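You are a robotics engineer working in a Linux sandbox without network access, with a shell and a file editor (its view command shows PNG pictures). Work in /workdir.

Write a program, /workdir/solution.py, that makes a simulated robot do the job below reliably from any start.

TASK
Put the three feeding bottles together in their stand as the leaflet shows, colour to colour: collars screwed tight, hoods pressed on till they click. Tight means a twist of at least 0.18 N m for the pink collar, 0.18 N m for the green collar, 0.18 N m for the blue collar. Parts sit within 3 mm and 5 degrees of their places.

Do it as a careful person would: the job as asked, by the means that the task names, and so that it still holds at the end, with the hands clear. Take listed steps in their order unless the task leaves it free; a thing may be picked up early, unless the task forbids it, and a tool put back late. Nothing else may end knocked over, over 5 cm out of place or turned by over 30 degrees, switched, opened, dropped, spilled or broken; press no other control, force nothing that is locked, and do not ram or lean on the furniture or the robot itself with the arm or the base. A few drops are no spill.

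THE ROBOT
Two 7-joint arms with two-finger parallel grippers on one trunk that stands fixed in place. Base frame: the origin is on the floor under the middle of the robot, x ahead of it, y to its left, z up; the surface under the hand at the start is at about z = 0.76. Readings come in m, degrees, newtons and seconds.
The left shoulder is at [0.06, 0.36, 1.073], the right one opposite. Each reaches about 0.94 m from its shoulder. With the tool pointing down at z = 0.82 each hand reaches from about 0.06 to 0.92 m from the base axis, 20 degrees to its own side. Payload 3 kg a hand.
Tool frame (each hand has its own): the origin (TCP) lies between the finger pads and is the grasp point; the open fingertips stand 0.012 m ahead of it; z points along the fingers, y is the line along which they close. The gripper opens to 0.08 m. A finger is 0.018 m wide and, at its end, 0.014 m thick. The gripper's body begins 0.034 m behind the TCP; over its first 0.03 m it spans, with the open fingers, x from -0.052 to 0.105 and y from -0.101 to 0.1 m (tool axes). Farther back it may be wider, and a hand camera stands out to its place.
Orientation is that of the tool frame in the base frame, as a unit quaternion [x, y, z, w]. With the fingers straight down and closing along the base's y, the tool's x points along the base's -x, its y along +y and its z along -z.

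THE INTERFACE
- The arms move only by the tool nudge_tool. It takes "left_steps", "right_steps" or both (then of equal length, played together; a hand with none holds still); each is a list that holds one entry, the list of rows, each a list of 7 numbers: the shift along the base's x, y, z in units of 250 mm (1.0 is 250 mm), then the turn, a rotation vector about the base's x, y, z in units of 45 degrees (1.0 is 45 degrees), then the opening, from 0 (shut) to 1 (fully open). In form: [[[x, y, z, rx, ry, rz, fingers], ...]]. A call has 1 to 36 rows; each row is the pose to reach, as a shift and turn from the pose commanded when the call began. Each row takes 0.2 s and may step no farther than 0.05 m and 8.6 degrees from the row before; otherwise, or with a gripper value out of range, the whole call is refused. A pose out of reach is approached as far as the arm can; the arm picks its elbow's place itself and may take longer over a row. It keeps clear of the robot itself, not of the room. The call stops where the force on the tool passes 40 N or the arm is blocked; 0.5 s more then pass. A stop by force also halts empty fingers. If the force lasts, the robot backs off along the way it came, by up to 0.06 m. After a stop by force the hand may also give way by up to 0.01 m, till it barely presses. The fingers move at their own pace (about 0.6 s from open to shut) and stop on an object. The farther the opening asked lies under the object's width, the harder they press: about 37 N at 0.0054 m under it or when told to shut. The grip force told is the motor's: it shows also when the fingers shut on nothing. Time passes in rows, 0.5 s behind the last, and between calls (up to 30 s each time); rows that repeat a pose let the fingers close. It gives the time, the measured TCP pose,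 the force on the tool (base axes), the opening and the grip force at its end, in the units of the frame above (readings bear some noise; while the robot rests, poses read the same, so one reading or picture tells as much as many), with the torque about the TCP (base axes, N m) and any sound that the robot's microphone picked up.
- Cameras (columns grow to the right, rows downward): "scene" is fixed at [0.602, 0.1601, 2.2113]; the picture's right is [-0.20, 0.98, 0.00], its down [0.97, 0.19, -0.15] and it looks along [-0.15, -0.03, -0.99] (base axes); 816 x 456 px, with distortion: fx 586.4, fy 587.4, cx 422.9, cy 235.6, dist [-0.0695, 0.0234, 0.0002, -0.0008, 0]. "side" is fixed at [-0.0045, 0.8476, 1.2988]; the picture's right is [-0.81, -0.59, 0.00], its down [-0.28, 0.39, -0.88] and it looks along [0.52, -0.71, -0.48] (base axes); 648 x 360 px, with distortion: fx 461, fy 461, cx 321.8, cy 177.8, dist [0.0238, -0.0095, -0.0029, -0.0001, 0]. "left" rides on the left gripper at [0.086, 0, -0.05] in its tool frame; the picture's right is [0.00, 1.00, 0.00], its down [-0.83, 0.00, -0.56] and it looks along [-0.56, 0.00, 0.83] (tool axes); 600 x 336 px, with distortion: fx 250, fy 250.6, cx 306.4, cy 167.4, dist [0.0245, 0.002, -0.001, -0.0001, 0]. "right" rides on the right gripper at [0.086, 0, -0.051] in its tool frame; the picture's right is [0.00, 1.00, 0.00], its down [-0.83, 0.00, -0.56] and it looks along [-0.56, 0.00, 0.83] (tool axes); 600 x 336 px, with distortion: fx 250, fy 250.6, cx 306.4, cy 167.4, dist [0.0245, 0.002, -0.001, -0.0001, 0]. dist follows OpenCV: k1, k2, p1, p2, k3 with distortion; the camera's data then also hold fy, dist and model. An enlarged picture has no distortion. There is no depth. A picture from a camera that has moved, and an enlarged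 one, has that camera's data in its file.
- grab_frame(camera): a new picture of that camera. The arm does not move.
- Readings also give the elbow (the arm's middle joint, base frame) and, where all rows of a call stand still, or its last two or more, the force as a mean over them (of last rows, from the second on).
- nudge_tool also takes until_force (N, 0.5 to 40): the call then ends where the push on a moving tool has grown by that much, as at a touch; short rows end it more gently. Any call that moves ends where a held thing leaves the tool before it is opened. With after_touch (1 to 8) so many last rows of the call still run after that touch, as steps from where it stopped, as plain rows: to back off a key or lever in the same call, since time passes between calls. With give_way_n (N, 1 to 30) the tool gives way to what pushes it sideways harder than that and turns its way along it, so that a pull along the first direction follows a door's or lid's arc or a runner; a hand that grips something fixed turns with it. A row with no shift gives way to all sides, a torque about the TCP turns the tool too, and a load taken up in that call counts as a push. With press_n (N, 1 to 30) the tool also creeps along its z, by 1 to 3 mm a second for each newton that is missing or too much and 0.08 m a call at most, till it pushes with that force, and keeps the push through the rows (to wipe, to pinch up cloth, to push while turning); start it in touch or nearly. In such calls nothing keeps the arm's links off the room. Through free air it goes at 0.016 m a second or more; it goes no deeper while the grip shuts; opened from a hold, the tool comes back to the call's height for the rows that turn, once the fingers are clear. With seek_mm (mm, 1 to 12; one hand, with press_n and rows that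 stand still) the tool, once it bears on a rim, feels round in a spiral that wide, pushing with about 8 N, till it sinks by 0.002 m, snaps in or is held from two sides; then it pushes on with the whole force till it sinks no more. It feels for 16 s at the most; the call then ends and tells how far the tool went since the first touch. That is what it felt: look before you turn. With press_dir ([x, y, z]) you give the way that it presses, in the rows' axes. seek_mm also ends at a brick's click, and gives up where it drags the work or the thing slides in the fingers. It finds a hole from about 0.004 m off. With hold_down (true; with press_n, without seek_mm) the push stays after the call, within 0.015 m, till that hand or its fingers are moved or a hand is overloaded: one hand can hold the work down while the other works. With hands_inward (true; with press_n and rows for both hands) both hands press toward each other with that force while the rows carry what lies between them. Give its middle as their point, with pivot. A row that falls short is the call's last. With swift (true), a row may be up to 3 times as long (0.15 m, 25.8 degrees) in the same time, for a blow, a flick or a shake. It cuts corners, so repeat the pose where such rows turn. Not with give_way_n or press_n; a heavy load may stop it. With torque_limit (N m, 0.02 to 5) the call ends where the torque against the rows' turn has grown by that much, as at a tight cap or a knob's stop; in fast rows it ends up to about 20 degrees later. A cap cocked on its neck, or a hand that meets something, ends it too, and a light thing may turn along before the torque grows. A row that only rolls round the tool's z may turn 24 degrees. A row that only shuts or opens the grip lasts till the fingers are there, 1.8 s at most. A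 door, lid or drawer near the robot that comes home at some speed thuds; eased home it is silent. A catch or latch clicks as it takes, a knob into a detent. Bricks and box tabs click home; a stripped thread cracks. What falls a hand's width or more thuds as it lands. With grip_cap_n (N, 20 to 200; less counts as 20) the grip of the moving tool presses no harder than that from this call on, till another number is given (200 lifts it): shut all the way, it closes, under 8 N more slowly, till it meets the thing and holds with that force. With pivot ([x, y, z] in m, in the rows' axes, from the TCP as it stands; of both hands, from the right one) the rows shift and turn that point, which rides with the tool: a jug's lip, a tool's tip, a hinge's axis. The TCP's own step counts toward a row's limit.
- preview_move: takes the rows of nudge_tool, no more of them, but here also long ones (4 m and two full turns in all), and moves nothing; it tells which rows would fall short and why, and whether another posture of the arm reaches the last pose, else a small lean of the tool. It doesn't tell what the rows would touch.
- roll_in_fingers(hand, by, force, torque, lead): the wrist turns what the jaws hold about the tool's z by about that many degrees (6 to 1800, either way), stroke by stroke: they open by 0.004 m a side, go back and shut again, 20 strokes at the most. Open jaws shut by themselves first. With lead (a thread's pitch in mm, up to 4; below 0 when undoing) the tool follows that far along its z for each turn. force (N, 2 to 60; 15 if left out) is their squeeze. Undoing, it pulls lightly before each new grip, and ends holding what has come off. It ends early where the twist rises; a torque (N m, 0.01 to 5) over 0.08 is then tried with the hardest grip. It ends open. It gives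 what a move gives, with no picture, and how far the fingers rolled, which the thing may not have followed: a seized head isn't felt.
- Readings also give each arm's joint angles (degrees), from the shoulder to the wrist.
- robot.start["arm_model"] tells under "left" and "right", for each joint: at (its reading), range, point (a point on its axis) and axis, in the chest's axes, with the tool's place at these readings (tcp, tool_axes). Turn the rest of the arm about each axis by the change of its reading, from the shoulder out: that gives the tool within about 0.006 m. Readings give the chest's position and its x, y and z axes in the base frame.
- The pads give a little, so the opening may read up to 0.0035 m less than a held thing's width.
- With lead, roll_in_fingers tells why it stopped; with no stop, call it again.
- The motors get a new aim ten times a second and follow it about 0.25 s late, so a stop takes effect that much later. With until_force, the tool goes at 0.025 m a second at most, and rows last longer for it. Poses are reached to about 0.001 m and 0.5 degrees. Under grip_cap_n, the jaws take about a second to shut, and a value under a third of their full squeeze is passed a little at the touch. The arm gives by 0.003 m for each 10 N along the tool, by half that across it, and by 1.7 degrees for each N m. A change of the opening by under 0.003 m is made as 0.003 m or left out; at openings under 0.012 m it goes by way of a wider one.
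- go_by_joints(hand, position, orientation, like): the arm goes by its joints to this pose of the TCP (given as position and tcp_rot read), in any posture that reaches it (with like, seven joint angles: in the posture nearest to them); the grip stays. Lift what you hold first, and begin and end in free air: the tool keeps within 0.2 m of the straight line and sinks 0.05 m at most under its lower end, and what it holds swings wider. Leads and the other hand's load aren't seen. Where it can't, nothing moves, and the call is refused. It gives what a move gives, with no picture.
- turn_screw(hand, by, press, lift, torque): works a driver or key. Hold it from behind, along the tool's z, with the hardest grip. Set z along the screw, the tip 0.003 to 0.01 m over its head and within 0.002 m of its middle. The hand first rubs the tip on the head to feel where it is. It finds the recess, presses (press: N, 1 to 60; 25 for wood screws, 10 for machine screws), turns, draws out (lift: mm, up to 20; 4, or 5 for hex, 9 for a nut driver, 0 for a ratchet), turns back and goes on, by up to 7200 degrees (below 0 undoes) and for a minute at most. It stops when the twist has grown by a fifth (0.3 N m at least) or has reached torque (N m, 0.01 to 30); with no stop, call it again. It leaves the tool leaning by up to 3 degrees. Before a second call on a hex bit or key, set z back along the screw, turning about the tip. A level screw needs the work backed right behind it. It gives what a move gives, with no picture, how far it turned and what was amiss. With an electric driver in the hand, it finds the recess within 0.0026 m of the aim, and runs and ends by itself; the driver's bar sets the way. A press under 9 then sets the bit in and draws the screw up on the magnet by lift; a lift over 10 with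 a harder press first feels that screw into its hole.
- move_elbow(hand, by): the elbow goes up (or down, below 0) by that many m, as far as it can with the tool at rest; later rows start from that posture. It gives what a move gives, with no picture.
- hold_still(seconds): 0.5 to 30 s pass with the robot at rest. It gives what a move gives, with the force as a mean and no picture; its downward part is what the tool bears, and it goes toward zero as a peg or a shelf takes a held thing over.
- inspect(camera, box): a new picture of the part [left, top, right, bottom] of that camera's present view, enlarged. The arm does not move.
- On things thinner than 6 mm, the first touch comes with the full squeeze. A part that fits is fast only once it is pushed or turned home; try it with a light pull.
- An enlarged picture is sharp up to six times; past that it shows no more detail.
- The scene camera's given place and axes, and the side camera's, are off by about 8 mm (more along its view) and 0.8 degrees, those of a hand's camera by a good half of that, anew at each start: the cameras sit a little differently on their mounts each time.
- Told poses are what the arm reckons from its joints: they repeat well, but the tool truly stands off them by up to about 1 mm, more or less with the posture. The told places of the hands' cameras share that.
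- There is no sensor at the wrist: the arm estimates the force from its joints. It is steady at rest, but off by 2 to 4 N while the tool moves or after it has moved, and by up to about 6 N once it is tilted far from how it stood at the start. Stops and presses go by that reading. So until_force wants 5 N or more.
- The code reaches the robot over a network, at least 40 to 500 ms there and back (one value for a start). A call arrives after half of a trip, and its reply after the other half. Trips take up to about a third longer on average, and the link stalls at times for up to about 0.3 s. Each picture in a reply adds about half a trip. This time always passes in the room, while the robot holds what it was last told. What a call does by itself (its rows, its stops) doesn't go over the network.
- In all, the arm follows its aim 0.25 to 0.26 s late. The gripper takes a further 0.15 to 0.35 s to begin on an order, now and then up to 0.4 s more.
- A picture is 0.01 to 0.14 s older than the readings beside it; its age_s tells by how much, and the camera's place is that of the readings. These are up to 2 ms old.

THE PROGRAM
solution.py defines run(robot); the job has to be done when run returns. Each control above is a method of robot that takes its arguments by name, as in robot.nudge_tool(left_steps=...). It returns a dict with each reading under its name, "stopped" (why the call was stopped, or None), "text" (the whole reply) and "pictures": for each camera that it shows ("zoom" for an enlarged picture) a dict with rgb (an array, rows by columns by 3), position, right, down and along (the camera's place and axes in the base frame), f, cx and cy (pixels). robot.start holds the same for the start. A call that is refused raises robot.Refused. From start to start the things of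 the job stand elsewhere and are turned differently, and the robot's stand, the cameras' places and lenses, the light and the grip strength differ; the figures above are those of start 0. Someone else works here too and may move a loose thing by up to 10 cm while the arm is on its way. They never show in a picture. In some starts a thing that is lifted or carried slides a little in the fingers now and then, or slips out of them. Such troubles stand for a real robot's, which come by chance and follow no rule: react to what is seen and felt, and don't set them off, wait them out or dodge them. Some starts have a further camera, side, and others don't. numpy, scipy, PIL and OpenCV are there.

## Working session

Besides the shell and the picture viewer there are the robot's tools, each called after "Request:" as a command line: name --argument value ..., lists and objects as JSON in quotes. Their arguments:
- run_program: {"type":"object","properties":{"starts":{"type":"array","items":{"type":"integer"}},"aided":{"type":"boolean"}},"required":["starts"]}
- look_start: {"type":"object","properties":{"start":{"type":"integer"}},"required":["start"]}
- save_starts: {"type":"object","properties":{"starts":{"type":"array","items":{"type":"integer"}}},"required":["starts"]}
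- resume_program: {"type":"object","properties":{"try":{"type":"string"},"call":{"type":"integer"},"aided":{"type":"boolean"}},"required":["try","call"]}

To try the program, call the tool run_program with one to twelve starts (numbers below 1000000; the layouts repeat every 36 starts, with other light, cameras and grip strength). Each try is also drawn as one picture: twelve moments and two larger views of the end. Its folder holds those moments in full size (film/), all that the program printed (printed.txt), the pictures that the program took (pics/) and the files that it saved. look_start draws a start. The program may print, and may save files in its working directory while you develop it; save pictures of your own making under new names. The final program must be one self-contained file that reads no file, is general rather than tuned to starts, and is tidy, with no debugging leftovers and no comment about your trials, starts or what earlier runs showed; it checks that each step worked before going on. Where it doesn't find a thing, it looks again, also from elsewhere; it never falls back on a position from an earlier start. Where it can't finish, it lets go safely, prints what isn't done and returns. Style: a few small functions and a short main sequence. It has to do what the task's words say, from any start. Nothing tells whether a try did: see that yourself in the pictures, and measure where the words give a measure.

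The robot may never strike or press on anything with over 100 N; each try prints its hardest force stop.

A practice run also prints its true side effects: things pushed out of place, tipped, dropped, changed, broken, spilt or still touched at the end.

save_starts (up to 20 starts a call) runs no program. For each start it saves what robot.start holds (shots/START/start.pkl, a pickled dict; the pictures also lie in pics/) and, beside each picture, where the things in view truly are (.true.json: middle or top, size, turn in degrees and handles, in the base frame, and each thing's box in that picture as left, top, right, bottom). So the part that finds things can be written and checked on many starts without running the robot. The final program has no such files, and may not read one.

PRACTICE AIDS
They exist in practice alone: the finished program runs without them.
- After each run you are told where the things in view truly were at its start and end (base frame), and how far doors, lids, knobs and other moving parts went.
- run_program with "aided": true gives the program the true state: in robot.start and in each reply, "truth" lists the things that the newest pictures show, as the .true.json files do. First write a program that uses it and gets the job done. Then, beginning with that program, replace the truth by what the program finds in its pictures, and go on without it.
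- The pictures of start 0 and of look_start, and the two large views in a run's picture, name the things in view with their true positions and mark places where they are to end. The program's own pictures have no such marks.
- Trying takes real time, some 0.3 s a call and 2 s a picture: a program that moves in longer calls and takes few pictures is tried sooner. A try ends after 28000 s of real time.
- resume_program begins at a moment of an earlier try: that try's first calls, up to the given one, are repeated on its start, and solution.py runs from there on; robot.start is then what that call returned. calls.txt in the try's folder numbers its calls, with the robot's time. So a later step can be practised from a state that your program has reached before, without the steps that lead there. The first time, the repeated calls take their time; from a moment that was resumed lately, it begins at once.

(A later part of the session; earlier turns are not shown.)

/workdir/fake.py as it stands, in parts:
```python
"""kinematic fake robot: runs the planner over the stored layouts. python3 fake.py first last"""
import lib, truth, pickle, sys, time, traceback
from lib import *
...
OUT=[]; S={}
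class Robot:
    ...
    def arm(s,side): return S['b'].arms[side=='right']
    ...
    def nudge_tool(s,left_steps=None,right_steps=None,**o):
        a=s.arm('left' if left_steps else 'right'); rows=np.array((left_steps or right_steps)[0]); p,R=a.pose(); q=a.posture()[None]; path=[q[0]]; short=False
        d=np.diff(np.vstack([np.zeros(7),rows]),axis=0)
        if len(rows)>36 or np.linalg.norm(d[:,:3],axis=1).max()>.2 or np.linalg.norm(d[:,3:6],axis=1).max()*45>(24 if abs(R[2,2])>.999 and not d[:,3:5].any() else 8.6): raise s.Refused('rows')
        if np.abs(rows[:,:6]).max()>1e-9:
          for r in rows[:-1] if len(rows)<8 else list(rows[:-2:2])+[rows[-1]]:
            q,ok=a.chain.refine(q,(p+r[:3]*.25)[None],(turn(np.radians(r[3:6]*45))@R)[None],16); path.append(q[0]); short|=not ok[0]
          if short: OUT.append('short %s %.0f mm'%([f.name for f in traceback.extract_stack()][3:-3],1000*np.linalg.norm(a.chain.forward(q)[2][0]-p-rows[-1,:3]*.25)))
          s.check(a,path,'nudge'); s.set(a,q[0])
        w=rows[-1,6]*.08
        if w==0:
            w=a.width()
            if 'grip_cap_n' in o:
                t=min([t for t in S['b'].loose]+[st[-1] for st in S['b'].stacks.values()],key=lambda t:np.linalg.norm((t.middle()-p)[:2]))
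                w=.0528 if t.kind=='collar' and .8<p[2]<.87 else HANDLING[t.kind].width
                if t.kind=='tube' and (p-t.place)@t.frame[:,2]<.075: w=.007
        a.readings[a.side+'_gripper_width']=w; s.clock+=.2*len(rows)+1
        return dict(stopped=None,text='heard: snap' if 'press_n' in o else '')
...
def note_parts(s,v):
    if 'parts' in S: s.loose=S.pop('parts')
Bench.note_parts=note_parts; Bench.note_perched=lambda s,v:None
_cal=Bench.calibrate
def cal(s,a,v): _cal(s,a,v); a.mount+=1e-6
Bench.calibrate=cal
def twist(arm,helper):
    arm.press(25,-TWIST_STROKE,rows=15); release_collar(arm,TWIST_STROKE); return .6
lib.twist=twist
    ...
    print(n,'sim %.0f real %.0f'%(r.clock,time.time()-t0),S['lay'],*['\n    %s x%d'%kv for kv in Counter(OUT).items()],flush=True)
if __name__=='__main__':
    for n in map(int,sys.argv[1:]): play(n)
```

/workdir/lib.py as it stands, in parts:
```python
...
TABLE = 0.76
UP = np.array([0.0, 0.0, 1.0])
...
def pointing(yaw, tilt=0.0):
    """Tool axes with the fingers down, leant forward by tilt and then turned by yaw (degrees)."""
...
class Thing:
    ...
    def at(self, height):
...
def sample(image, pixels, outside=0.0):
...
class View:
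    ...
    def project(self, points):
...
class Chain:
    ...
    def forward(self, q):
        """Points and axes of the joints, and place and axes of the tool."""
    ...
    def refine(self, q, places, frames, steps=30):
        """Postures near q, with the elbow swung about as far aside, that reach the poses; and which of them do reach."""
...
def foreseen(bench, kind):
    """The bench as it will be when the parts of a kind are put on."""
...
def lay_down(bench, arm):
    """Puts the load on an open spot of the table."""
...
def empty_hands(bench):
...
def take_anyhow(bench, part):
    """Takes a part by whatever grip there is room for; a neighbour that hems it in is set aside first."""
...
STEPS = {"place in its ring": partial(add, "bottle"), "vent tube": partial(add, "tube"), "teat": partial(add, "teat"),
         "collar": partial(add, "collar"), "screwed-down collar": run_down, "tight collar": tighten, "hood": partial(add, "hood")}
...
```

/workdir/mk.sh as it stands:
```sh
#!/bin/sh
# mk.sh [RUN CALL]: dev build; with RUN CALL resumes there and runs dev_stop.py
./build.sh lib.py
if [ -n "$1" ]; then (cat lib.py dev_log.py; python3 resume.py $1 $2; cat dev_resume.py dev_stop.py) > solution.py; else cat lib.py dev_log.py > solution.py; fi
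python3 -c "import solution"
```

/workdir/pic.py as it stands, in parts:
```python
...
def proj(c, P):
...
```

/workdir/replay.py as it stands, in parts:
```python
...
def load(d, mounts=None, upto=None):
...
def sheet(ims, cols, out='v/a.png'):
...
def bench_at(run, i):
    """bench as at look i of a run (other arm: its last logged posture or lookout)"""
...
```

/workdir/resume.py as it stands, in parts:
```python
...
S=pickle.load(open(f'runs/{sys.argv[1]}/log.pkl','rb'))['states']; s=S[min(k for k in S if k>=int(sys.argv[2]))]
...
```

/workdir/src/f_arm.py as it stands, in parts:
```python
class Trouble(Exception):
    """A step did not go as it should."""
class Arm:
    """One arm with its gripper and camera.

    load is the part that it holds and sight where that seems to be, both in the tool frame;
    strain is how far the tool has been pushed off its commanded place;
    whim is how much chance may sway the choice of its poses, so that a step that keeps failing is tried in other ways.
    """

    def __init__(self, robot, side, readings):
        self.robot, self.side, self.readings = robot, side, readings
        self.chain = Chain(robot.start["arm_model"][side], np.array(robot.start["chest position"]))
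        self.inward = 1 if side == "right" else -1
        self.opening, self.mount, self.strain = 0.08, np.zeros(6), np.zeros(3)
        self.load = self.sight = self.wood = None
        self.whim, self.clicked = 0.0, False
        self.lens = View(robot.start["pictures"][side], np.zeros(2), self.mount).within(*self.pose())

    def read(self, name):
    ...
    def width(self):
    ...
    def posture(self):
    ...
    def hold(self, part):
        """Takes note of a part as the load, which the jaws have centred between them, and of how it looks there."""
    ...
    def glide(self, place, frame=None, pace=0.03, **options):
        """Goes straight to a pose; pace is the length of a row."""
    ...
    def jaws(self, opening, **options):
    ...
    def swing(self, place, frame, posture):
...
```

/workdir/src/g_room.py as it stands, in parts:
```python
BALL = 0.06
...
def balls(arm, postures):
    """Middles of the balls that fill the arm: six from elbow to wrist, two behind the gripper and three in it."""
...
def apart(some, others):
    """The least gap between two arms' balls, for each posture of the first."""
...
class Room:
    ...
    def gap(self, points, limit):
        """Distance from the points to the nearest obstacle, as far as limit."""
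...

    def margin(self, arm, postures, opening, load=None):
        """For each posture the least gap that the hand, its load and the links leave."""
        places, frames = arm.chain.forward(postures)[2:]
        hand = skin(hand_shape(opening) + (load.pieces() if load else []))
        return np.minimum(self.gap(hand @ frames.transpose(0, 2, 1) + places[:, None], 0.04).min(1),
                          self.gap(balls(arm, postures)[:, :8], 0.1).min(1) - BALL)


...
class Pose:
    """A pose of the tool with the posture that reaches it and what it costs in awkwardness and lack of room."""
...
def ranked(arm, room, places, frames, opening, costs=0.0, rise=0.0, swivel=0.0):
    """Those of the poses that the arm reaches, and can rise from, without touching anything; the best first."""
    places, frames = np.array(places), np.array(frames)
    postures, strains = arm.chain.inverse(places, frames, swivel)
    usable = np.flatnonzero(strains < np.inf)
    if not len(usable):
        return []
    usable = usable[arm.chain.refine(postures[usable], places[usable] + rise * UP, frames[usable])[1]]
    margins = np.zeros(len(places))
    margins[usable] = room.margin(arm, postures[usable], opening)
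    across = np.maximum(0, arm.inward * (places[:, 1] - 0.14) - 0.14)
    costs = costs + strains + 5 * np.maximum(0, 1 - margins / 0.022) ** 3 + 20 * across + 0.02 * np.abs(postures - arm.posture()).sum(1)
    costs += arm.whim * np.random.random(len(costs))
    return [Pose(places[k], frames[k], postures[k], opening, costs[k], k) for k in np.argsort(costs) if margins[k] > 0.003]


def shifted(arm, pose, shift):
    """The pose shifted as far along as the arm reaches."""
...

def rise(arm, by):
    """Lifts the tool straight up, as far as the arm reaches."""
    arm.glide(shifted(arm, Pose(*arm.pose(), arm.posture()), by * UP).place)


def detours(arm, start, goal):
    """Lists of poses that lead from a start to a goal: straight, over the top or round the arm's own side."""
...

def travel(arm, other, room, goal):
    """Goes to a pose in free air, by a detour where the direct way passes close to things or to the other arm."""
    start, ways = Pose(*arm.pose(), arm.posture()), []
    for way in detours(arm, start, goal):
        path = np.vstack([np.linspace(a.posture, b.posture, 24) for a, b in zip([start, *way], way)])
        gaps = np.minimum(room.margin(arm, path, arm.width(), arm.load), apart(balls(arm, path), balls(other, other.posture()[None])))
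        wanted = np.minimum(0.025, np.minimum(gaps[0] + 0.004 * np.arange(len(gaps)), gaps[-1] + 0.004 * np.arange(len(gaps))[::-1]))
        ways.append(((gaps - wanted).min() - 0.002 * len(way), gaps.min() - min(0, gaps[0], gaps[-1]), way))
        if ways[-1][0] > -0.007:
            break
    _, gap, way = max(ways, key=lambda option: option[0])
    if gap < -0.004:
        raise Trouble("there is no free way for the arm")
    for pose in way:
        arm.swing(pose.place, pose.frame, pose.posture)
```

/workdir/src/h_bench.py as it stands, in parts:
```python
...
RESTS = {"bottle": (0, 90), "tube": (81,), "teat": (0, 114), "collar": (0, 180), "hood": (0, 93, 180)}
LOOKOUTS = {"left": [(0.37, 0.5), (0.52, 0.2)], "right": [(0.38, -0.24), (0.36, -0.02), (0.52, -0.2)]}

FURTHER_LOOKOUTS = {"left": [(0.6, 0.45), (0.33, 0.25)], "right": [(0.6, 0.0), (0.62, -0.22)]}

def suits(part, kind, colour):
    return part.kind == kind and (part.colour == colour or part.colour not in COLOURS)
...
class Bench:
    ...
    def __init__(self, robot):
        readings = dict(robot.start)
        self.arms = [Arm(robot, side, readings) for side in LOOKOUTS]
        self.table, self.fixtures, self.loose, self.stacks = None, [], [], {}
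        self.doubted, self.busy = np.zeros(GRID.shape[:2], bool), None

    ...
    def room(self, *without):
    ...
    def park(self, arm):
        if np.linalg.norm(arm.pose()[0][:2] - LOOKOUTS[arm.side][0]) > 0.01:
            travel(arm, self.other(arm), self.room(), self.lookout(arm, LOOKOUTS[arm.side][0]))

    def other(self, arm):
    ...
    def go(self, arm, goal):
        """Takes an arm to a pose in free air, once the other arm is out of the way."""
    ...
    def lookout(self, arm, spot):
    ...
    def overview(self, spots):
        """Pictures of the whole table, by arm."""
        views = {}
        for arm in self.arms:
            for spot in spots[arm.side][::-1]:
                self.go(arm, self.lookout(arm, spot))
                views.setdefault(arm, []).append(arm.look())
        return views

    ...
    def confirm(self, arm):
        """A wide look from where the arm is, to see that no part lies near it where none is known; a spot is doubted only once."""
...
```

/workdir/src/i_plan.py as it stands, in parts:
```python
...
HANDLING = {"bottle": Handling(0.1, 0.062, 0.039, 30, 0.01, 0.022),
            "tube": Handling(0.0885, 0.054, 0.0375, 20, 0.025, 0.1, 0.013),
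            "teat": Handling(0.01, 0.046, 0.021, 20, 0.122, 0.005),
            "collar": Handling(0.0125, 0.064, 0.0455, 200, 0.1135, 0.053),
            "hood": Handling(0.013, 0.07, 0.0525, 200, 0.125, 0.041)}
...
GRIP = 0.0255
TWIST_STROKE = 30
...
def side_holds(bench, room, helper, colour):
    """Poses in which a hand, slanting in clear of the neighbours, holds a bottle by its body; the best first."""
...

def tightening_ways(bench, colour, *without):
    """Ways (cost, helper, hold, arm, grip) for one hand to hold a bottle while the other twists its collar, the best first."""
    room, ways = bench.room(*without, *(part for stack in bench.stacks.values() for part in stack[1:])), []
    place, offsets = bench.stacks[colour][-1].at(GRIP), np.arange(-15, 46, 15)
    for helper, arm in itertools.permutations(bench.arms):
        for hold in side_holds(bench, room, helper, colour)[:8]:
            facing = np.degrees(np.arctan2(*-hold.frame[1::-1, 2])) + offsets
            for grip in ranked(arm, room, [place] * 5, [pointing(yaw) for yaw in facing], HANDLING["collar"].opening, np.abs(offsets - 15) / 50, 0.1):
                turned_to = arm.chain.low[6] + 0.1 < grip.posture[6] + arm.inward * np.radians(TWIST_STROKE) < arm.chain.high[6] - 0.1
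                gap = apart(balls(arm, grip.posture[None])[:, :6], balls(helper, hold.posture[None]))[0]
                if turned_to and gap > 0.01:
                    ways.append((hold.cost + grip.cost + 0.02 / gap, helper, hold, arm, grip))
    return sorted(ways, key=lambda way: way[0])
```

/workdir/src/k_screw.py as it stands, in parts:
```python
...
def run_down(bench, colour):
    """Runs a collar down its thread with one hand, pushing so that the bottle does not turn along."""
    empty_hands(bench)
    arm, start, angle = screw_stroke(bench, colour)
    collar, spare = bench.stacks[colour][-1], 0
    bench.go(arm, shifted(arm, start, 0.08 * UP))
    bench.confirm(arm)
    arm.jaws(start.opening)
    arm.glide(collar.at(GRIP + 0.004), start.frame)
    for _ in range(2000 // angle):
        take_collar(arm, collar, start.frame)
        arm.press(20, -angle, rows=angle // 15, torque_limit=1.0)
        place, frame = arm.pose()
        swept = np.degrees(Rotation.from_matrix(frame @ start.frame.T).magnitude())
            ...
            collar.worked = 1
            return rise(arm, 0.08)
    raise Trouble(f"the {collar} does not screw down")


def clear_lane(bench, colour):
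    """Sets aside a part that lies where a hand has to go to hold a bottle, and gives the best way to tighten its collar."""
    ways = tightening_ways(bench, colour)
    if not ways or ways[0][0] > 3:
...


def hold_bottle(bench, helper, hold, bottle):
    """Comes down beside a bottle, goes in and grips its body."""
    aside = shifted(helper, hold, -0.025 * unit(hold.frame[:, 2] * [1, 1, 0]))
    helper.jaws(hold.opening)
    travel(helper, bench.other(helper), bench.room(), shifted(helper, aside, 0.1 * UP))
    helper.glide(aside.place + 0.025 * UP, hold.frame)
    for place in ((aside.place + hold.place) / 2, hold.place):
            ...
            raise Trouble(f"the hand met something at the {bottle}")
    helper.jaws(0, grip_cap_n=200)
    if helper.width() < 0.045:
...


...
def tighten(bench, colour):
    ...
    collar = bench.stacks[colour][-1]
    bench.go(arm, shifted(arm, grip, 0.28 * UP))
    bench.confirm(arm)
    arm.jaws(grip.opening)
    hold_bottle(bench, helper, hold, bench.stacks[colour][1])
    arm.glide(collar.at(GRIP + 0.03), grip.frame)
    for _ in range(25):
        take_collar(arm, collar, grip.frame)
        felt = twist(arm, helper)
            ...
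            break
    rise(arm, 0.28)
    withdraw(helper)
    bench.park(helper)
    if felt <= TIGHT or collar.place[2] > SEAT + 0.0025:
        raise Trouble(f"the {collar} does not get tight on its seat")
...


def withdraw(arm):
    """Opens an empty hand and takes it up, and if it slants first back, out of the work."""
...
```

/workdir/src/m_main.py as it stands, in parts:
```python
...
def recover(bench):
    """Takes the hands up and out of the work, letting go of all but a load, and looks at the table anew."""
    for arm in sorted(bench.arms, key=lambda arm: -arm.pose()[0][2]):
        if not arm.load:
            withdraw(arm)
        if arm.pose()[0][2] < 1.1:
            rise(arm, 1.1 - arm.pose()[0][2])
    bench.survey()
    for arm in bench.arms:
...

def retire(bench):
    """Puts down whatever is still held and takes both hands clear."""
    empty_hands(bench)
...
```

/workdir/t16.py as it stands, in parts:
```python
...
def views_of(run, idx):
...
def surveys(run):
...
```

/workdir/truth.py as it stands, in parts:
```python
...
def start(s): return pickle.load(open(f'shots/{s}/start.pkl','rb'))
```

```bash
cd /workdir && python3 - <<'EOF'
def sub(f, a, b, n=1):
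    s=open(f).read(); assert s.count(a)>=1, (f,a); open(f,'w').write(s.replace(a,b) if n==0 else s.replace(a,b,n))
f='src/h_bench.py'
sub(f,'''LOOKOUTS = {"left": [(0.37, 0.5), (0.52, 0.2)], "right": [(0.38, -0.24), (0.36, -0.02), (0.52, -0.2)]}

FURTHER_LOOKOUTS = {"left": [(0.6, 0.45), (0.33, 0.25)], "right": [(0.6, 0.0), (0.62, -0.22)]}

''','''LOOKOUTS = {"left": [(0.37, 0.5), (0.52, 0.2)], "right": [(0.38, -0.24), (0.36, -0.02), (0.52, -0.2)]}
FURTHER_LOOKOUTS = {"left": [(0.6, 0.45), (0.33, 0.25)], "right": [(0.6, 0.0), (0.62, -0.22)]}


''')
sub(f,'''        self.table, self.fixtures, self.loose, self.stacks = None, [], [], {}
''','''        for arm in self.arms:
            self.other(arm).keep_off = balls(arm, self.lookout(arm, LOOKOUTS[arm.side][0]).posture[None])
        self.table, self.fixtures, self.loose, self.stacks = None, [], [], {}
''')
f='src/f_arm.py'
sub(f,'self.load = self.sight = self.wood = None','self.load = self.sight = self.wood = self.keep_off = None')
sub(f,'''    strain is how far''','''    keep_off is the space that the other arm fills while it waits;
    strain is how far''')
f='src/g_room.py'
sub(f,'''    usable = usable[arm.chain.refine(postures[usable], places[usable] + rise * UP, frames[usable])[1]]
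    margins = np.zeros(len(places))
    margins[usable] = room.margin(arm, postures[usable], opening)
''','''    raised, reached = arm.chain.refine(postures[usable], places[usable] + rise * UP, frames[usable])
    margins = np.zeros(len(places))
    margins[usable] = reached * np.minimum.reduce([room.margin(arm, postures[usable], opening), room.link_gap(arm, raised),
                                                   *(apart(balls(arm, q), arm.keep_off) for q in (postures[usable], raised))])
''')
sub(f,'''    def margin(self''','''    def link_gap(self, arm, postures):
        return self.gap(balls(arm, postures)[:, :8], 0.1).min(1) - BALL

    def margin(self''')
sub(f,'''        return np.minimum(self.gap(hand @ frames.transpose(0, 2, 1) + places[:, None], 0.04).min(1),
                          self.gap(balls(arm, postures)[:, :8], 0.1).min(1) - BALL)''','''        return np.minimum(self.gap(hand @ frames.transpose(0, 2, 1) + places[:, None], 0.04).min(1), self.link_gap(arm, postures))''')
f='src/k_screw.py'
sub(f,'''    helper.jaws(hold.opening)
    travel(helper, bench.other(helper), bench.room(), shifted(helper, aside, 0.1 * UP))
''','''    bench.go(helper, shifted(helper, aside, 0.1 * UP))
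    bench.confirm(helper)
    helper.jaws(hold.opening)
''')
sub(f,'''    bench.go(arm, shifted(arm, grip, 0.28 * UP))
    bench.confirm(arm)
    arm.jaws(grip.opening)
    hold_bottle(bench, helper, hold, bench.stacks[colour][1])
''','''    hold_bottle(bench, helper, hold, bench.stacks[colour][1])
    travel(arm, helper, bench.room(), shifted(arm, grip, 0.08 * UP))
    arm.jaws(grip.opening)
''')
sub(f,'''    rise(arm, 0.28)
    withdraw(helper)
    bench.park(helper)
''','''    rise(arm, 0.08)
    bench.park(arm)
    withdraw(helper)
''')
f='fake.py'
sub(f,'''    if 'parts' in S: s.loose=S.pop('parts')
''','''    if 'parts' in S:
        s.loose=S.pop('parts')
        if os.environ.get('T'):
            l=foreseen(s,'collar'); s.stacks=l.stacks; s.loose=[p for p in s.loose if p.kind=='hood']; s.busy=(0,'pink')
            for st in s.stacks.values():
                st[2].colour='purple'; st[3].colour='amber'; st[-1].worked=1
''')
sub(f,'import lib,','import os, lib,')
sub(f,'''if __name__''','''if os.environ.get('T'): del STEPS['hood']
if __name__''')
sub(f,"if short: OUT","if short and np.linalg.norm(a.chain.forward(q)[2][0]-p-rows[-1,:3]*.25)>.0015: OUT")
EOF
cat > fk.sh <<'EOF'
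#!/bin/sh
# fk.sh layouts... (T=1 for tightening only)
export OMP_NUM_THREADS=1 OPENBLAS_NUM_THREADS=1
printf '%s\n' "$@" | xargs -P2 -n3 python3 fake.py 2>&1 | sed "s/'work', //; s/, 'travel'//; s/'//g"
EOF
chmod +x fk.sh; ./mk.sh; T=1 timeout 570 ./fk.sh $(seq 0 35)
```

```text
0 sim 174 real 9 [] 
    l swing [tighten] room 40 other -6 x1 
    l swing [tighten, park] room 40 other -6 x1 
    r swing [tighten, hold_bottle, go, park] room 0 other 214 x1 
    r swing [tighten] room 8 other -5 x1 
    r swing [tighten, park] room 8 other -5 x1
3 sim 247 real 15 [] 
    Trouble: there is no free way for the arm.(5, blue) x2 
    l swing [tighten] room 40 other -2 x1 
    l swing [tighten, park] room 40 other -3 x1 
    l swing [tighten] room 40 other -33 x1 
    l swing [tighten, park] room 40 other -35 x1 
    r swing [tighten] room 8 other -7 x1 
    r swing [tighten, park] room 8 other -8 x1
1 sim 167 real 8 [] 
    l swing [tighten] room 40 other -7 x1 
    l swing [tighten, park] room 40 other -7 x1
2 sim 174 real 10 [] 
    l swing [tighten] room 40 other -6 x1 
    l swing [tighten, park] room 40 other -6 x1 
    r swing [tighten] room 8 other -12 x1 
    r swing [tighten, park] room 8 other -11 x1
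4 sim 207 real 12 [] 
    r swing [tighten] room 8 other -51 x1 
    r swing [tighten, park] room 8 other -50 x1 
    l swing [tighten] room 40 other -40 x1 
    l swing [tighten, park] room 40 other -42 x1 
    Trouble: there is no free way for the arm.(5, pink) x1 
    l swing [tighten] room 40 other -1 x1 
    l swing [tighten, park] room 40 other -2 x1
6 sim 168 real 8 [] 
    l swing [tighten] room 40 other -7 x1 
    l swing [tighten, park] room 40 other -8 x1 
    r nudge [retire, withdraw, rise, glide] room 40 other -32 x1 
    r swing [retire, park] room 8 other -32 x1
5 sim 174 real 9 [] 
    l swing [tighten] room 40 other -3 x1 
    l swing [tighten, park] room 40 other -4 x1 
    r swing [tighten] room 8 other -27 x1 
    r swing [tighten, park] room 8 other -27 x1
7 sim 168 real 8 []
9 sim 176 real 9 [] 
    r swing [tighten] room 8 other -23 x1 
    r swing [tighten, park] room 8 other -23 x1 
    l swing [tighten] room 40 other -5 x1 
    l swing [tighten, park] room 40 other -6 x1
8 sim 170 real 9 []
10 sim 165 real 9 [] 
    l swing [tighten] room 40 other -3 x1 
    l swing [tighten, park] room 40 other -3 x1 
    l swing [tighten] room 40 other -7 x1 
    l swing [tighten, park] room 40 other -8 x1
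12 sim 166 real 9 [] 
    l swing [tighten] room 40 other -8 x1 
    l swing [tighten, park] room 40 other -9 x1 
    r swing [tighten] room 8 other -2 x1 
    r swing [tighten, park] room 8 other -2 x1 
    r swing [tighten] room 8 other -6 x1 
    r swing [tighten, park] room 8 other -7 x1
11 sim 176 real 10 [] 
    r swing [tighten] room 8 other -11 x1 
    r swing [tighten, park] room 8 other -11 x1
13 sim 177 real 9 [] 
    r swing [tighten] room 8 other -7 x1 
    r swing [tighten, park] room 8 other -7 x1
15 sim 171 real 10 [] 
    r swing [tighten] room 8 other -6 x1 
    r swing [tighten, park] room 8 other -6 x1
14 sim 173 real 9 [] 
    r swing [tighten] room 8 other -7 x1 
    r swing [tighten, park] room 8 other -7 x1
16 sim 174 real 10 [] 
    l swing [tighten] room 40 other -3 x1 
    l swing [tighten, park] room 40 other -3 x1 
    r swing [tighten] room 8 other -8 x1 
    r swing [tighten, park] room 8 other -8 x1
18 sim 172 real 9 [] 
    r swing [tighten] room 8 other -16 x1 
    r swing [tighten, park] room 8 other -15 x1 
    l swing [tighten] room 40 other -4 x1 
    l swing [tighten, park] room 40 other -5 x1
17 sim 172 real 10 [] 
    l swing [tighten] room 40 other -7 x1 
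    l swing [tighten, park] room 40 other -8 x1 
    r swing [tighten] room 8 other -1 x1 
    r swing [tighten, park] room 8 other -1 x1
21 sim 170 real 10 [] 
    l swing [tighten] room 40 other -2 x1 
    l swing [tighten, park] room 40 other -3 x1 
    r swing [tighten] room 8 other -5 x1 
    r swing [tighten, park] room 8 other -5 x1
22 sim 168 real 9 [] 
    l swing [tighten] room 40 other -6 x1 
    l swing [tighten, park] room 40 other -7 x1
19 sim 367 real 28 [] 
    l swing [tighten] room 40 other -8 x1 
    l swing [tighten, park] room 40 other -8 x1 
    Trouble: there is no free way for the arm.(5, green) x6 
    r nudge [recover, withdraw, glide] room 0 other 334 x4 
    r nudge [recover, withdraw, glide] room 0 other 322 x2 
    Not done: the green bottle lacks its tight collar and all that comes after.(5, pink) x1
20 sim 171 real 9 [] 
    l swing [tighten] room 40 other -8 x1 
    l swing [tighten, park] room 40 other -8 x1
23 sim 296 real 20 [] 
    Trouble: there is no free way for the arm.(5, blue) x3 
    l swing [tighten] room 40 other -16 x1 
    l swing [tighten, park] room 40 other -16 x1 
    r swing [tighten] room 8 other -25 x1 
    r swing [tighten, park] room 8 other -25 x1
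24 sim 173 real 9 [] 
    l swing [tighten] room 40 other -0 x1 
    l swing [tighten, park] room 40 other -0 x1 
    r swing [tighten] room 8 other -28 x1 
    r swing [tighten, park] room 8 other -28 x1
27 sim 167 real 9 []
28 sim 173 real 9 [] 
    r swing [tighten] room 8 other -3 x1 
    r swing [tighten, park] room 8 other -3 x1 
    l swing [tighten] room 40 other -5 x1 
    l swing [tighten, park] room 40 other -5 x1
25 sim 300 real 17 [] 
    l swing [tighten] room 40 other -5 x2 
    Trouble: there is no free way for the arm.(5, blue) x2 
    l nudge [recover, withdraw, glide] room 40 other -5 x2 
    l nudge [recover, withdraw, rise, glide] room 40 other -41 x2 
    r nudge [recover, withdraw, glide] room 18 other -40 x2 
    r nudge [recover, withdraw, rise, glide] room 18 other -22 x2 
    r nudge [recover, rise, glide] room 40 other -48 x2 
    r swing [recover, survey, overview, go, park] room 40 other -48 x2 
    r swing [tighten, hold_bottle, go, park] room 0 other 230 x1 
    r swing [tighten] room 8 other -6 x1 
    r swing [tighten, park] room 8 other -7 x1
29 sim 174 real 9 [] 
    l swing [tighten] room 40 other -4 x1 
    l swing [tighten, park] room 40 other -4 x1 
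    r swing [tighten] room 8 other -14 x1 
    r swing [tighten, park] room 8 other -14 x1
26 sim 167 real 8 [] 
    l swing [tighten] room 40 other -8 x1 
    l swing [tighten, park] room 40 other -9 x1
33 sim 177 real 9 [] 
    r swing [tighten] room 8 other -4 x1 
    r swing [tighten, park] room 8 other -4 x1
30 sim 257 real 16 [] 
    Trouble: there is no free way for the arm.(5, blue) x2 
    l swing [tighten] room 40 other -17 x1 
    l swing [tighten, park] room 40 other -17 x1 
    r swing [tighten] room 8 other -8 x1 
    r swing [tighten, park] room 8 other -8 x1
34 sim 174 real 9 [] 
    l swing [tighten] room 40 other -3 x1 
    l swing [tighten, park] room 40 other -4 x1 
    r swing [tighten] room 8 other -27 x1 
    r swing [tighten, park] room 8 other -26 x1
31 sim 177 real 9 [] 
    l swing [tighten] room 40 other -4 x1 
    l swing [tighten, park] room 40 other -4 x1 
    r swing [tighten] room 8 other -7 x1 
    r swing [tighten, park] room 8 other -7 x1
32 sim 173 real 9 [] 
    l swing [tighten] room 40 other -0 x1 
    l swing [tighten, park] room 40 other -1 x1 
    r swing [tighten] room 8 other -7 x1 
    r swing [tighten, park] room 8 other -8 x1
35 sim 378 real 25 [] 
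    l swing [tighten] room 40 other -4 x1 
    l swing [tighten, park] room 40 other -4 x1 
    Trouble: there is no free way for the arm.(5, green) x5 
    r nudge [recover, withdraw, glide] room 0 other 336 x2 
    r nudge [recover, withdraw, glide] room 0 other 326 x3 
    r swing [tighten] room 8 other -7 x1 
    r swing [tighten, park] room 8 other -8 x1
```

```bash
cd /workdir && python3 - <<'EOF'
def sub(f, a, b, n=1):
    s=open(f).read(); assert s.count(a)>=1, (f,a); open(f,'w').write(s.replace(a,b) if n==0 else s.replace(a,b,n))
f='src/g_room.py'
s=open(f).read(); i=s.index('def travel')
s=s[:i]+'''def route(arm, room, others, start, goal):
    """The poses by which an arm best gets to a goal past the things and the other arm's balls, and by how much they lack room."""
    ways = []
    for way in detours(arm, start, goal):
        path = np.vstack([np.linspace(a.posture, b.posture, 24) for a, b in zip([start, *way], way)])
        gaps = np.minimum(room.margin(arm, path, arm.width(), arm.load), apart(balls(arm, path), others))
        wanted = np.minimum(0.025, np.minimum(gaps[0] + 0.004 * np.arange(len(gaps)), gaps[-1] + 0.004 * np.arange(len(gaps))[::-1]))
        ways.append(((wanted - gaps).max() + 0.002 * len(way), way, min(0, gaps[0], gaps[-1]) - gaps.min()))
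        if ways[-1][0] < 0.007:
            break
    return min(ways, key=lambda option: option[0])[1:]


def travel(arm, other, room, goal):
    """Goes to a pose in free air."""
    way, lack = route(arm, room, balls(other, other.posture()[None]), Pose(*arm.pose(), arm.posture()), goal)
    if lack > 0.004:
        raise Trouble("there is no free way for the arm")
    for pose in way:
        arm.swing(pose.place, pose.frame, pose.posture)
'''
open(f,'w').write(s)
sub(f,'''def rise(arm, by):''','''def drawn_back(arm, pose):
    """The pose from which a hand comes to a grip on a stack, and to which it withdraws."""
    return shifted(arm, pose, 0.1 * UP - 0.03 * pose.frame[:, 2])


def rise(arm, by):''')
f='src/i_plan.py'
s=open(f).read(); i=s.index('def tightening_ways')
s=s[:i]+'''def tightening_way(bench, colour, *without):
    """The best way (cost, helper, hold, arm, grip) for one hand to hold a bottle while the other twists its collar."""
    room, ways = bench.room(*without, *(part for stack in bench.stacks.values() for part in stack[1:])), []
    place, offsets = bench.stacks[colour][-1].at(GRIP), np.arange(-15, 46, 15)
    for helper, arm in itertools.permutations(bench.arms):
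        for hold in side_holds(bench, room, helper, colour)[:12]:
            facing, others = np.degrees(np.arctan2(*-hold.frame[1::-1, 2])) + offsets, balls(helper, hold.posture[None])
            for grip in ranked(arm, room, [place] * 5, [pointing(yaw) for yaw in facing], HANDLING["collar"].opening, np.abs(offsets - 15) / 50, 0.1):
                turned_to = arm.chain.low[6] + 0.1 < grip.posture[6] + arm.inward * np.radians(TWIST_STROKE) < arm.chain.high[6] - 0.1
                low, high = balls(arm, np.array([grip.posture, drawn_back(arm, grip).posture]))[:, None]
                gap = min(apart(low[:, :6], others)[0], apart(low, others[:, :6])[0], apart(high, others)[0] + 0.005)
                if turned_to and gap > 0.005:
                    ways.append((hold.cost + grip.cost + 0.02 / gap, helper, hold, arm, grip))
    room = bench.room(*without)
    for cost, helper, hold, arm, grip in sorted(ways, key=lambda way: way[0])[:25]:
        moves = (helper, hold, helper.keep_off), (arm, grip, balls(helper, hold.posture[None]))
        if all(route(hand, room, others, hand.home, drawn_back(hand, pose))[1] < -0.002 for hand, pose, others in moves):
            return cost, helper, hold, arm, grip
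    return (np.inf,)
'''
open(f,'w').write(s)
f='src/g_room.py'
sub(f,'min(0, gaps[0], gaps[-1]) - gaps.min()','min(0, gaps[0], gaps[-1]) - gaps.min()')
f='src/h_bench.py'
sub(f,'''            self.other(arm).keep_off = balls(arm, self.lookout(arm, LOOKOUTS[arm.side][0]).posture[None])
''','''            arm.home = self.lookout(arm, LOOKOUTS[arm.side][0])
            self.other(arm).keep_off = balls(arm, arm.home.posture[None])
''')
sub(f,'''        if np.linalg.norm(arm.pose()[0][:2] - LOOKOUTS[arm.side][0]) > 0.01:
            travel(arm, self.other(arm), self.room(), self.lookout(arm, LOOKOUTS[arm.side][0]))''','''        if np.linalg.norm(arm.pose()[0] - arm.home.place) > 0.01:
            travel(arm, self.other(arm), self.room(), arm.home)''')
f='src/f_arm.py'
sub(f,'self.wood = self.keep_off = None','self.wood = self.home = self.keep_off = None')
sub(f,'keep_off is the space that the other arm fills while it waits;','home is the pose in which it waits, and keep_off the space that the other arm fills in its own;')
f='src/k_screw.py'
s=open(f).read(); i=s.index('    ways = tightening_ways(bench, colour)'); j=s.index('    helper.jaws(0, grip_cap_n=200)')
s=s[:i]+'''    cost, *way = tightening_way(bench, colour)
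    for part in sorted(bench.loose, key=lambda part: np.linalg.norm(part.place - bench.stacks[colour][0].place))[:2]:
        if cost > 3 and tightening_way(bench, colour, part)[0] < cost - 1:
            lay_down(bench, take_anyhow(bench, part))
            cost, *way = tightening_way(bench, colour)
    if not way:
        raise Trouble(f"no hand can hold the {colour} bottle")
    return way


def hold_bottle(bench, helper, hold, bottle):
    """Comes down beside a bottle, goes in and grips its body."""
    bench.go(helper, drawn_back(helper, hold))
    bench.confirm(helper)
    helper.jaws(hold.opening)
    helper.glide(hold.place - 0.03 * hold.frame[:, 2], hold.frame)
    if helper.glide(hold.place, hold.frame, pace=0.005, until_force=12)["stopped"]:
        raise Trouble(f"the hand met something at the {bottle}")
'''+s[j:]
open(f,'w').write(s)
sub(f,'shifted(arm, grip, 0.08 * UP))\n    arm.jaws(grip.opening)','drawn_back(arm, grip))\n    arm.jaws(grip.opening)')
sub(f,'''    rise(arm, 0.08)
    bench.park(arm)
    withdraw(helper)
''','''    withdraw(bench)
''')
s=open(f).read(); i=s.index('def withdraw')
s=s[:i]+'''def withdraw(bench):
    """Takes the hands, the upper one first, out of the work and to their homes; they let go of all but a load."""
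    for arm in sorted(bench.arms, key=lambda arm: -arm.pose()[0][2]):
        if arm.opening == 0 and not arm.load:
            arm.jaws(arm.width() + 0.018)
        place, frame = arm.pose()
        if place[2] < 1.0 + 0.05 * bool(arm.load):
            arm.glide(place + 0.03 * (UP if arm.load else -frame[:, 2]))
            rise(arm, 0.1)
        bench.park(arm)
'''
open(f,'w').write(s)
f='src/m_main.py'
sub(f,'''    for arm in sorted(bench.arms, key=lambda arm: -arm.pose()[0][2]):
        if not arm.load:
            withdraw(arm)
        if arm.pose()[0][2] < 1.1:
            rise(arm, 1.1 - arm.pose()[0][2])
''','''    withdraw(bench)
''')
sub(f,'''"""Takes the hands up and out of the work, letting go of all but a load, and looks at the table anew."""''','''"""Takes the hands out of the work, looks at the table anew and puts down a load that is no longer held well."""''')
s=open(f).read(); i=s.index('def retire'); j=s.index('def run')
open(f,'w').write(s[:i]+s[j:])
sub(f,'''            retire(bench)
''','''            empty_hands(bench)
            withdraw(bench)
''')
EOF
sed -i 's/^        if all(route(hand, room, others, hand.home, drawn_back(hand, pose))\[1\] < -0.002/        if all(route(hand, room, others, hand.home, drawn_back(hand, pose))[1] <= 0/' src/i_plan.py
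./mk.sh; T=1 timeout 580 ./fk.sh $(seq 0 35)
```

```text
0 sim 175 real 13 [] 
    r swing [tighten, hold_bottle, go] room 0 other 214 x1 
    r swing [tighten, withdraw, park] room 0 other 214 x1
3 sim 169 real 14 []
1 sim 169 real 15 []
2 sim 175 real 13 []
6 sim 169 real 11 []
7 sim 169 real 11 []
4 sim 341 real 53 [green hood, green hood, green hood] 
    Trouble: no hand can hold the pink bottle.(5, pink) x3
8 sim 171 real 12 []
5 sim 175 real 16 []
9 sim 175 real 13 [] 
    r nudge [tighten, hold_bottle, glide] room -8 other 489 x1 
    r nudge [tighten, hold_bottle, glide] room -8 other 563 x1 
    r nudge [tighten, withdraw, glide] room -8 other 563 x1 
    r nudge [tighten, withdraw, rise, glide] room -36 other 505 x1 
    r swing [tighten, withdraw, park] room -36 other 375 x1
12 sim 169 real 13 []
10 sim 168 real 16 []
13 sim 178 real 14 []
11 sim 174 real 13 []
14 sim 181 real 14 []
15 sim 175 real 15 []
18 sim 175 real 14 []
16 sim 181 real 15 []
19 sim 169 real 15 []
17 sim 175 real 14 []
20 sim 175 real 13 []
21 sim 178 real 15 []
24 sim 174 real 14 []
22 sim 175 real 15 []
25 sim 187 real 15 []
26 sim 169 real 10 []
23 sim 175 real 14 []
27 sim 169 real 12 []
30 sim 181 real 14 []
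28 sim 175 real 13 [] 
    r nudge [tighten, hold_bottle, glide] room -4 other 517 x1 
    r nudge [tighten, hold_bottle, glide] room -4 other 602 x1 
    r nudge [tighten, withdraw, glide] room -4 other 602 x1 
    r nudge [tighten, withdraw, rise, glide] room -4 other 517 x1
31 sim 175 real 13 []
32 sim 175 real 13 []
29 sim 217 real 34 [] 
    Trouble: no hand can hold the blue bottle.(5, blue) x2
33 sim 212 real 26 [pink hood]
34 sim 175 real 20 []
35 sim 178 real 16 []
```

```bash
cd /workdir && sed -n 1,40p pic.py; cat > t18.py <<'EOF'
from replay import *
ims=[]
for n in (4,9,28,29,0,14):
    im=np.array(Image.open(f'shots/{n}/pics/000_scene.png').convert('RGB')); ims.append(cv2.resize(im,(612,342),interpolation=cv2.INTER_AREA))
sheet(ims,2)
EOF
python3 t18.py
```

```text
import json, numpy as np, cv2
from PIL import Image
def load(path):
    c = json.load(open(path[:-4] + '.json'))
    for k in ('position', 'right', 'down', 'along', 'dist'):
        if k in c: c[k] = np.array(c[k], float)
    c['rgb'] = np.array(Image.open(path).convert('RGB')); return c
def proj(c, P):
    d = np.asarray(P, float) - c['position']; z = d @ c['along']; x = d @ c['right'] / z; y = d @ c['down'] / z
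    if 'dist' in c:
        k1, k2, p1, p2, k3 = c['dist']; r = x*x + y*y; g = 1 + k1*r + k2*r*r
        x, y = x*g + 2*p1*x*y + p2*(r + 2*x*x), y*g + p1*(r + 2*y*y) + 2*p2*x*y
    return np.stack([c['cx'] + c['f']*x, c['cy'] + c.get('fy', c['f'])*y], -1)
def ray(c, uv):
    K = np.array([[c['f'], 0, c['cx']], [0, c.get('fy', c['f']), c['cy']], [0, 0, 1]])
    x, y = cv2.undistortPoints(np.array([[uv]], float), K, c.get('dist', np.zeros(5)))[0, 0]
    return x*c['right'] + y*c['down'] + c['along']
def onz(c, uv, z):
    r = ray(c, uv); return c['position'] + r*(z - c['position'][2])/r[2]
def tri(views):
    A = np.zeros((3, 3)); b = np.zeros(3)
    for c, uv in views:
        r = ray(c, uv); r /= np.linalg.norm(r); M = np.eye(3) - np.outer(r, r); A += M; b += M @ c['position']
    return np.linalg.solve(A, b)
def ortho(c, z, x0, x1, y0, y1, res):
    X, Y = np.meshgrid(np.arange(x1, x0, -res), np.arange(y1, y0, -res), indexing='ij')
    uv = proj(c, np.stack([X, Y, np.full_like(X, z)], -1)).astype(np.float32)
    return cv2.remap(c['rgb'], uv[..., 0], uv[..., 1], cv2.INTER_CUBIC)
```

View /workdir/v/a.png

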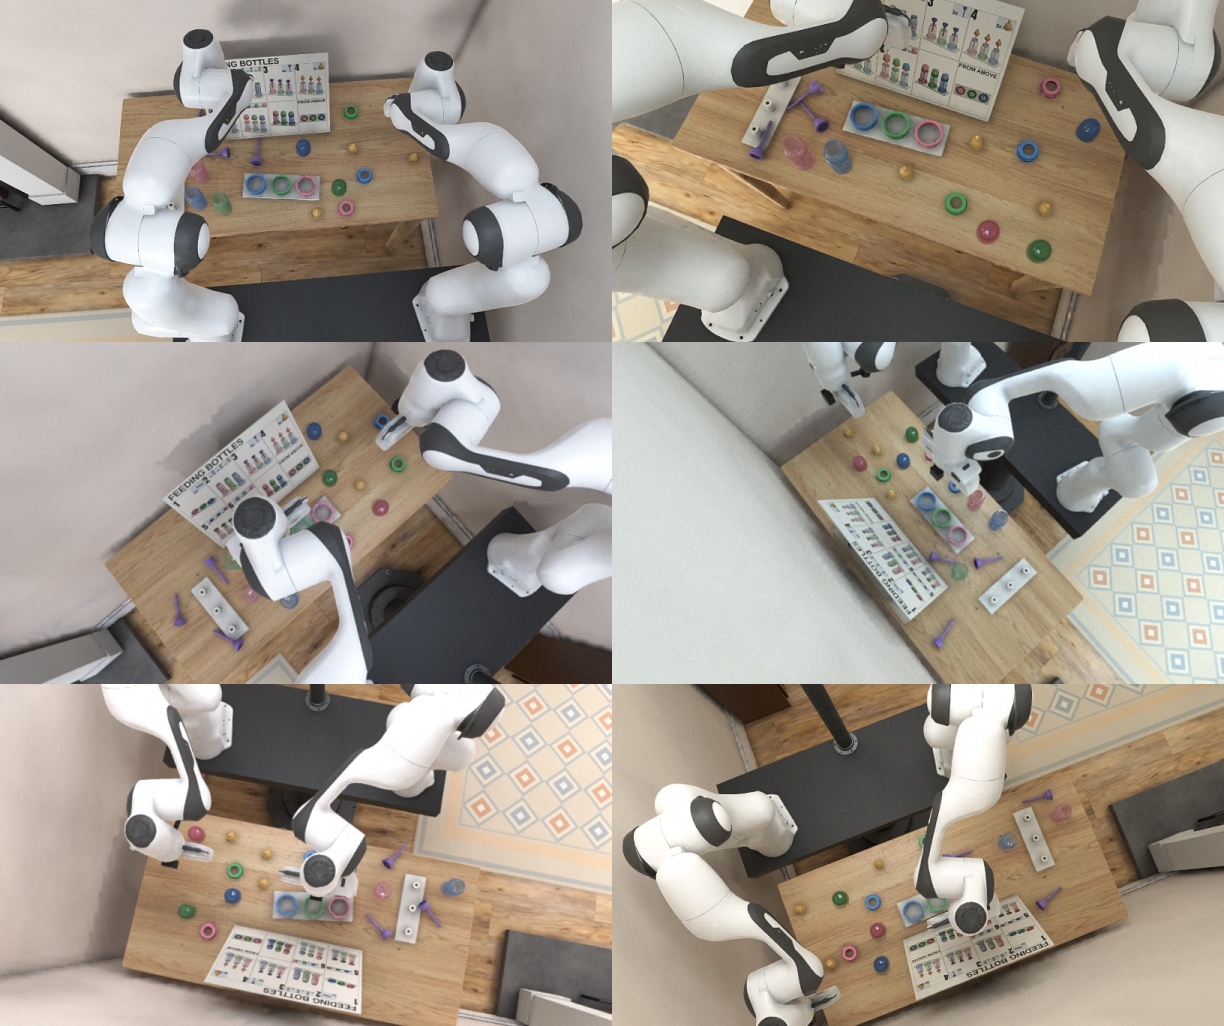

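```bash
cd /workdir && cat > t18.py <<'EOF'
from t16 import *
ims=[]
for run in ('028_start0','028_start12'):
    idx=surveys(run)[0]; V=views_of(run,idx); b=bench_at(run,20); print(run,b.table)
    for v in V[2:]:
        row=[]
        for z in (0.0,):
            X,Y=np.meshgrid(np.arange(0.5,-0.1,-.002),np.arange(-.3,-.8,-.002),indexing='ij')
            im=sample(v.im,v.project(np.dstack([X,Y,np.full(X.shape,z)])),0)
            for k in range(0,250,25): im[:12,k]=(255,0,0)
            im[:,int((-.3-b.table[0][1])/.002)]=(0,0,255)
            ims.append(im)
sheet(ims,6)
EOF
python3 t18.py; cat > t19.py <<'EOF'
from replay import *
T={}
for n in range(36):
    st=truth.start(n); c=pic.load(f'shots/{n}/pics/000_right.png') if os.path.exists(f'shots/{n}/pics/000_right.png') else None
    X,Y=np.meshgrid(np.arange(0.3,0.62,.002),np.arange(-.3,-.6,-.002),indexing='ij'); P=np.dstack([X,Y,np.full(X.shape,TABLE)])
    uv=pic.proj(c,P); im=sample(np.float32(c['rgb']),uv,(np.nan,)*3); g=np.log(im+6); ch=np.nanmedian(g[...,0]-g[...,2],0); d=ch[:-4]-ch[4:]
    T[n]=round(-.3-.002*(np.nanargmax(np.nan_to_num(d))+2),3)
print(T); pickle.dump(T,open('tables.pkl','wb'))
EOF
python3 t19.py 2>/dev/null
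```

```text
028_start0 (array([ 0.328, -0.456]), array([0.878, 0.644]))
028_start12 (array([ 0.376, -0.404]), array([0.926, 0.696]))
{0: np.float64(-0.454), 1: np.float64(-0.324), 2: np.float64(-0.4), 3: np.float64(-0.396), 4: np.float64(-0.396), 5: np.float64(-0.396), 6: np.float64(-0.394), 7: np.float64(-0.408), 8: np.float64(-0.45), 9: np.float64(-0.394), 10: np.float64(-0.504), 11: np.float64(-0.4), 12: np.float64(-0.44), 13: np.float64(-0.448), 14: np.float64(-0.402), 15: np.float64(-0.51), 16: np.float64(-0.404), 17: np.float64(-0.448), 18: np.float64(-0.4), 19: np.float64(-0.394), 20: np.float64(-0.396), 21: np.float64(-0.434), 22: np.float64(-0.402), 23: np.float64(-0.4), 24: np.float64(-0.402), 25: np.float64(-0.446), 26: np.float64(-0.398), 27: np.float64(-0.392), 28: np.float64(-0.404), 29: np.float64(-0.438), 30: np.float64(-0.452), 31: np.float64(-0.454), 32: np.float64(-0.398), 33: np.float64(-0.504), 34: np.float64(-0.4), 35: np.float64(-0.5)}
```

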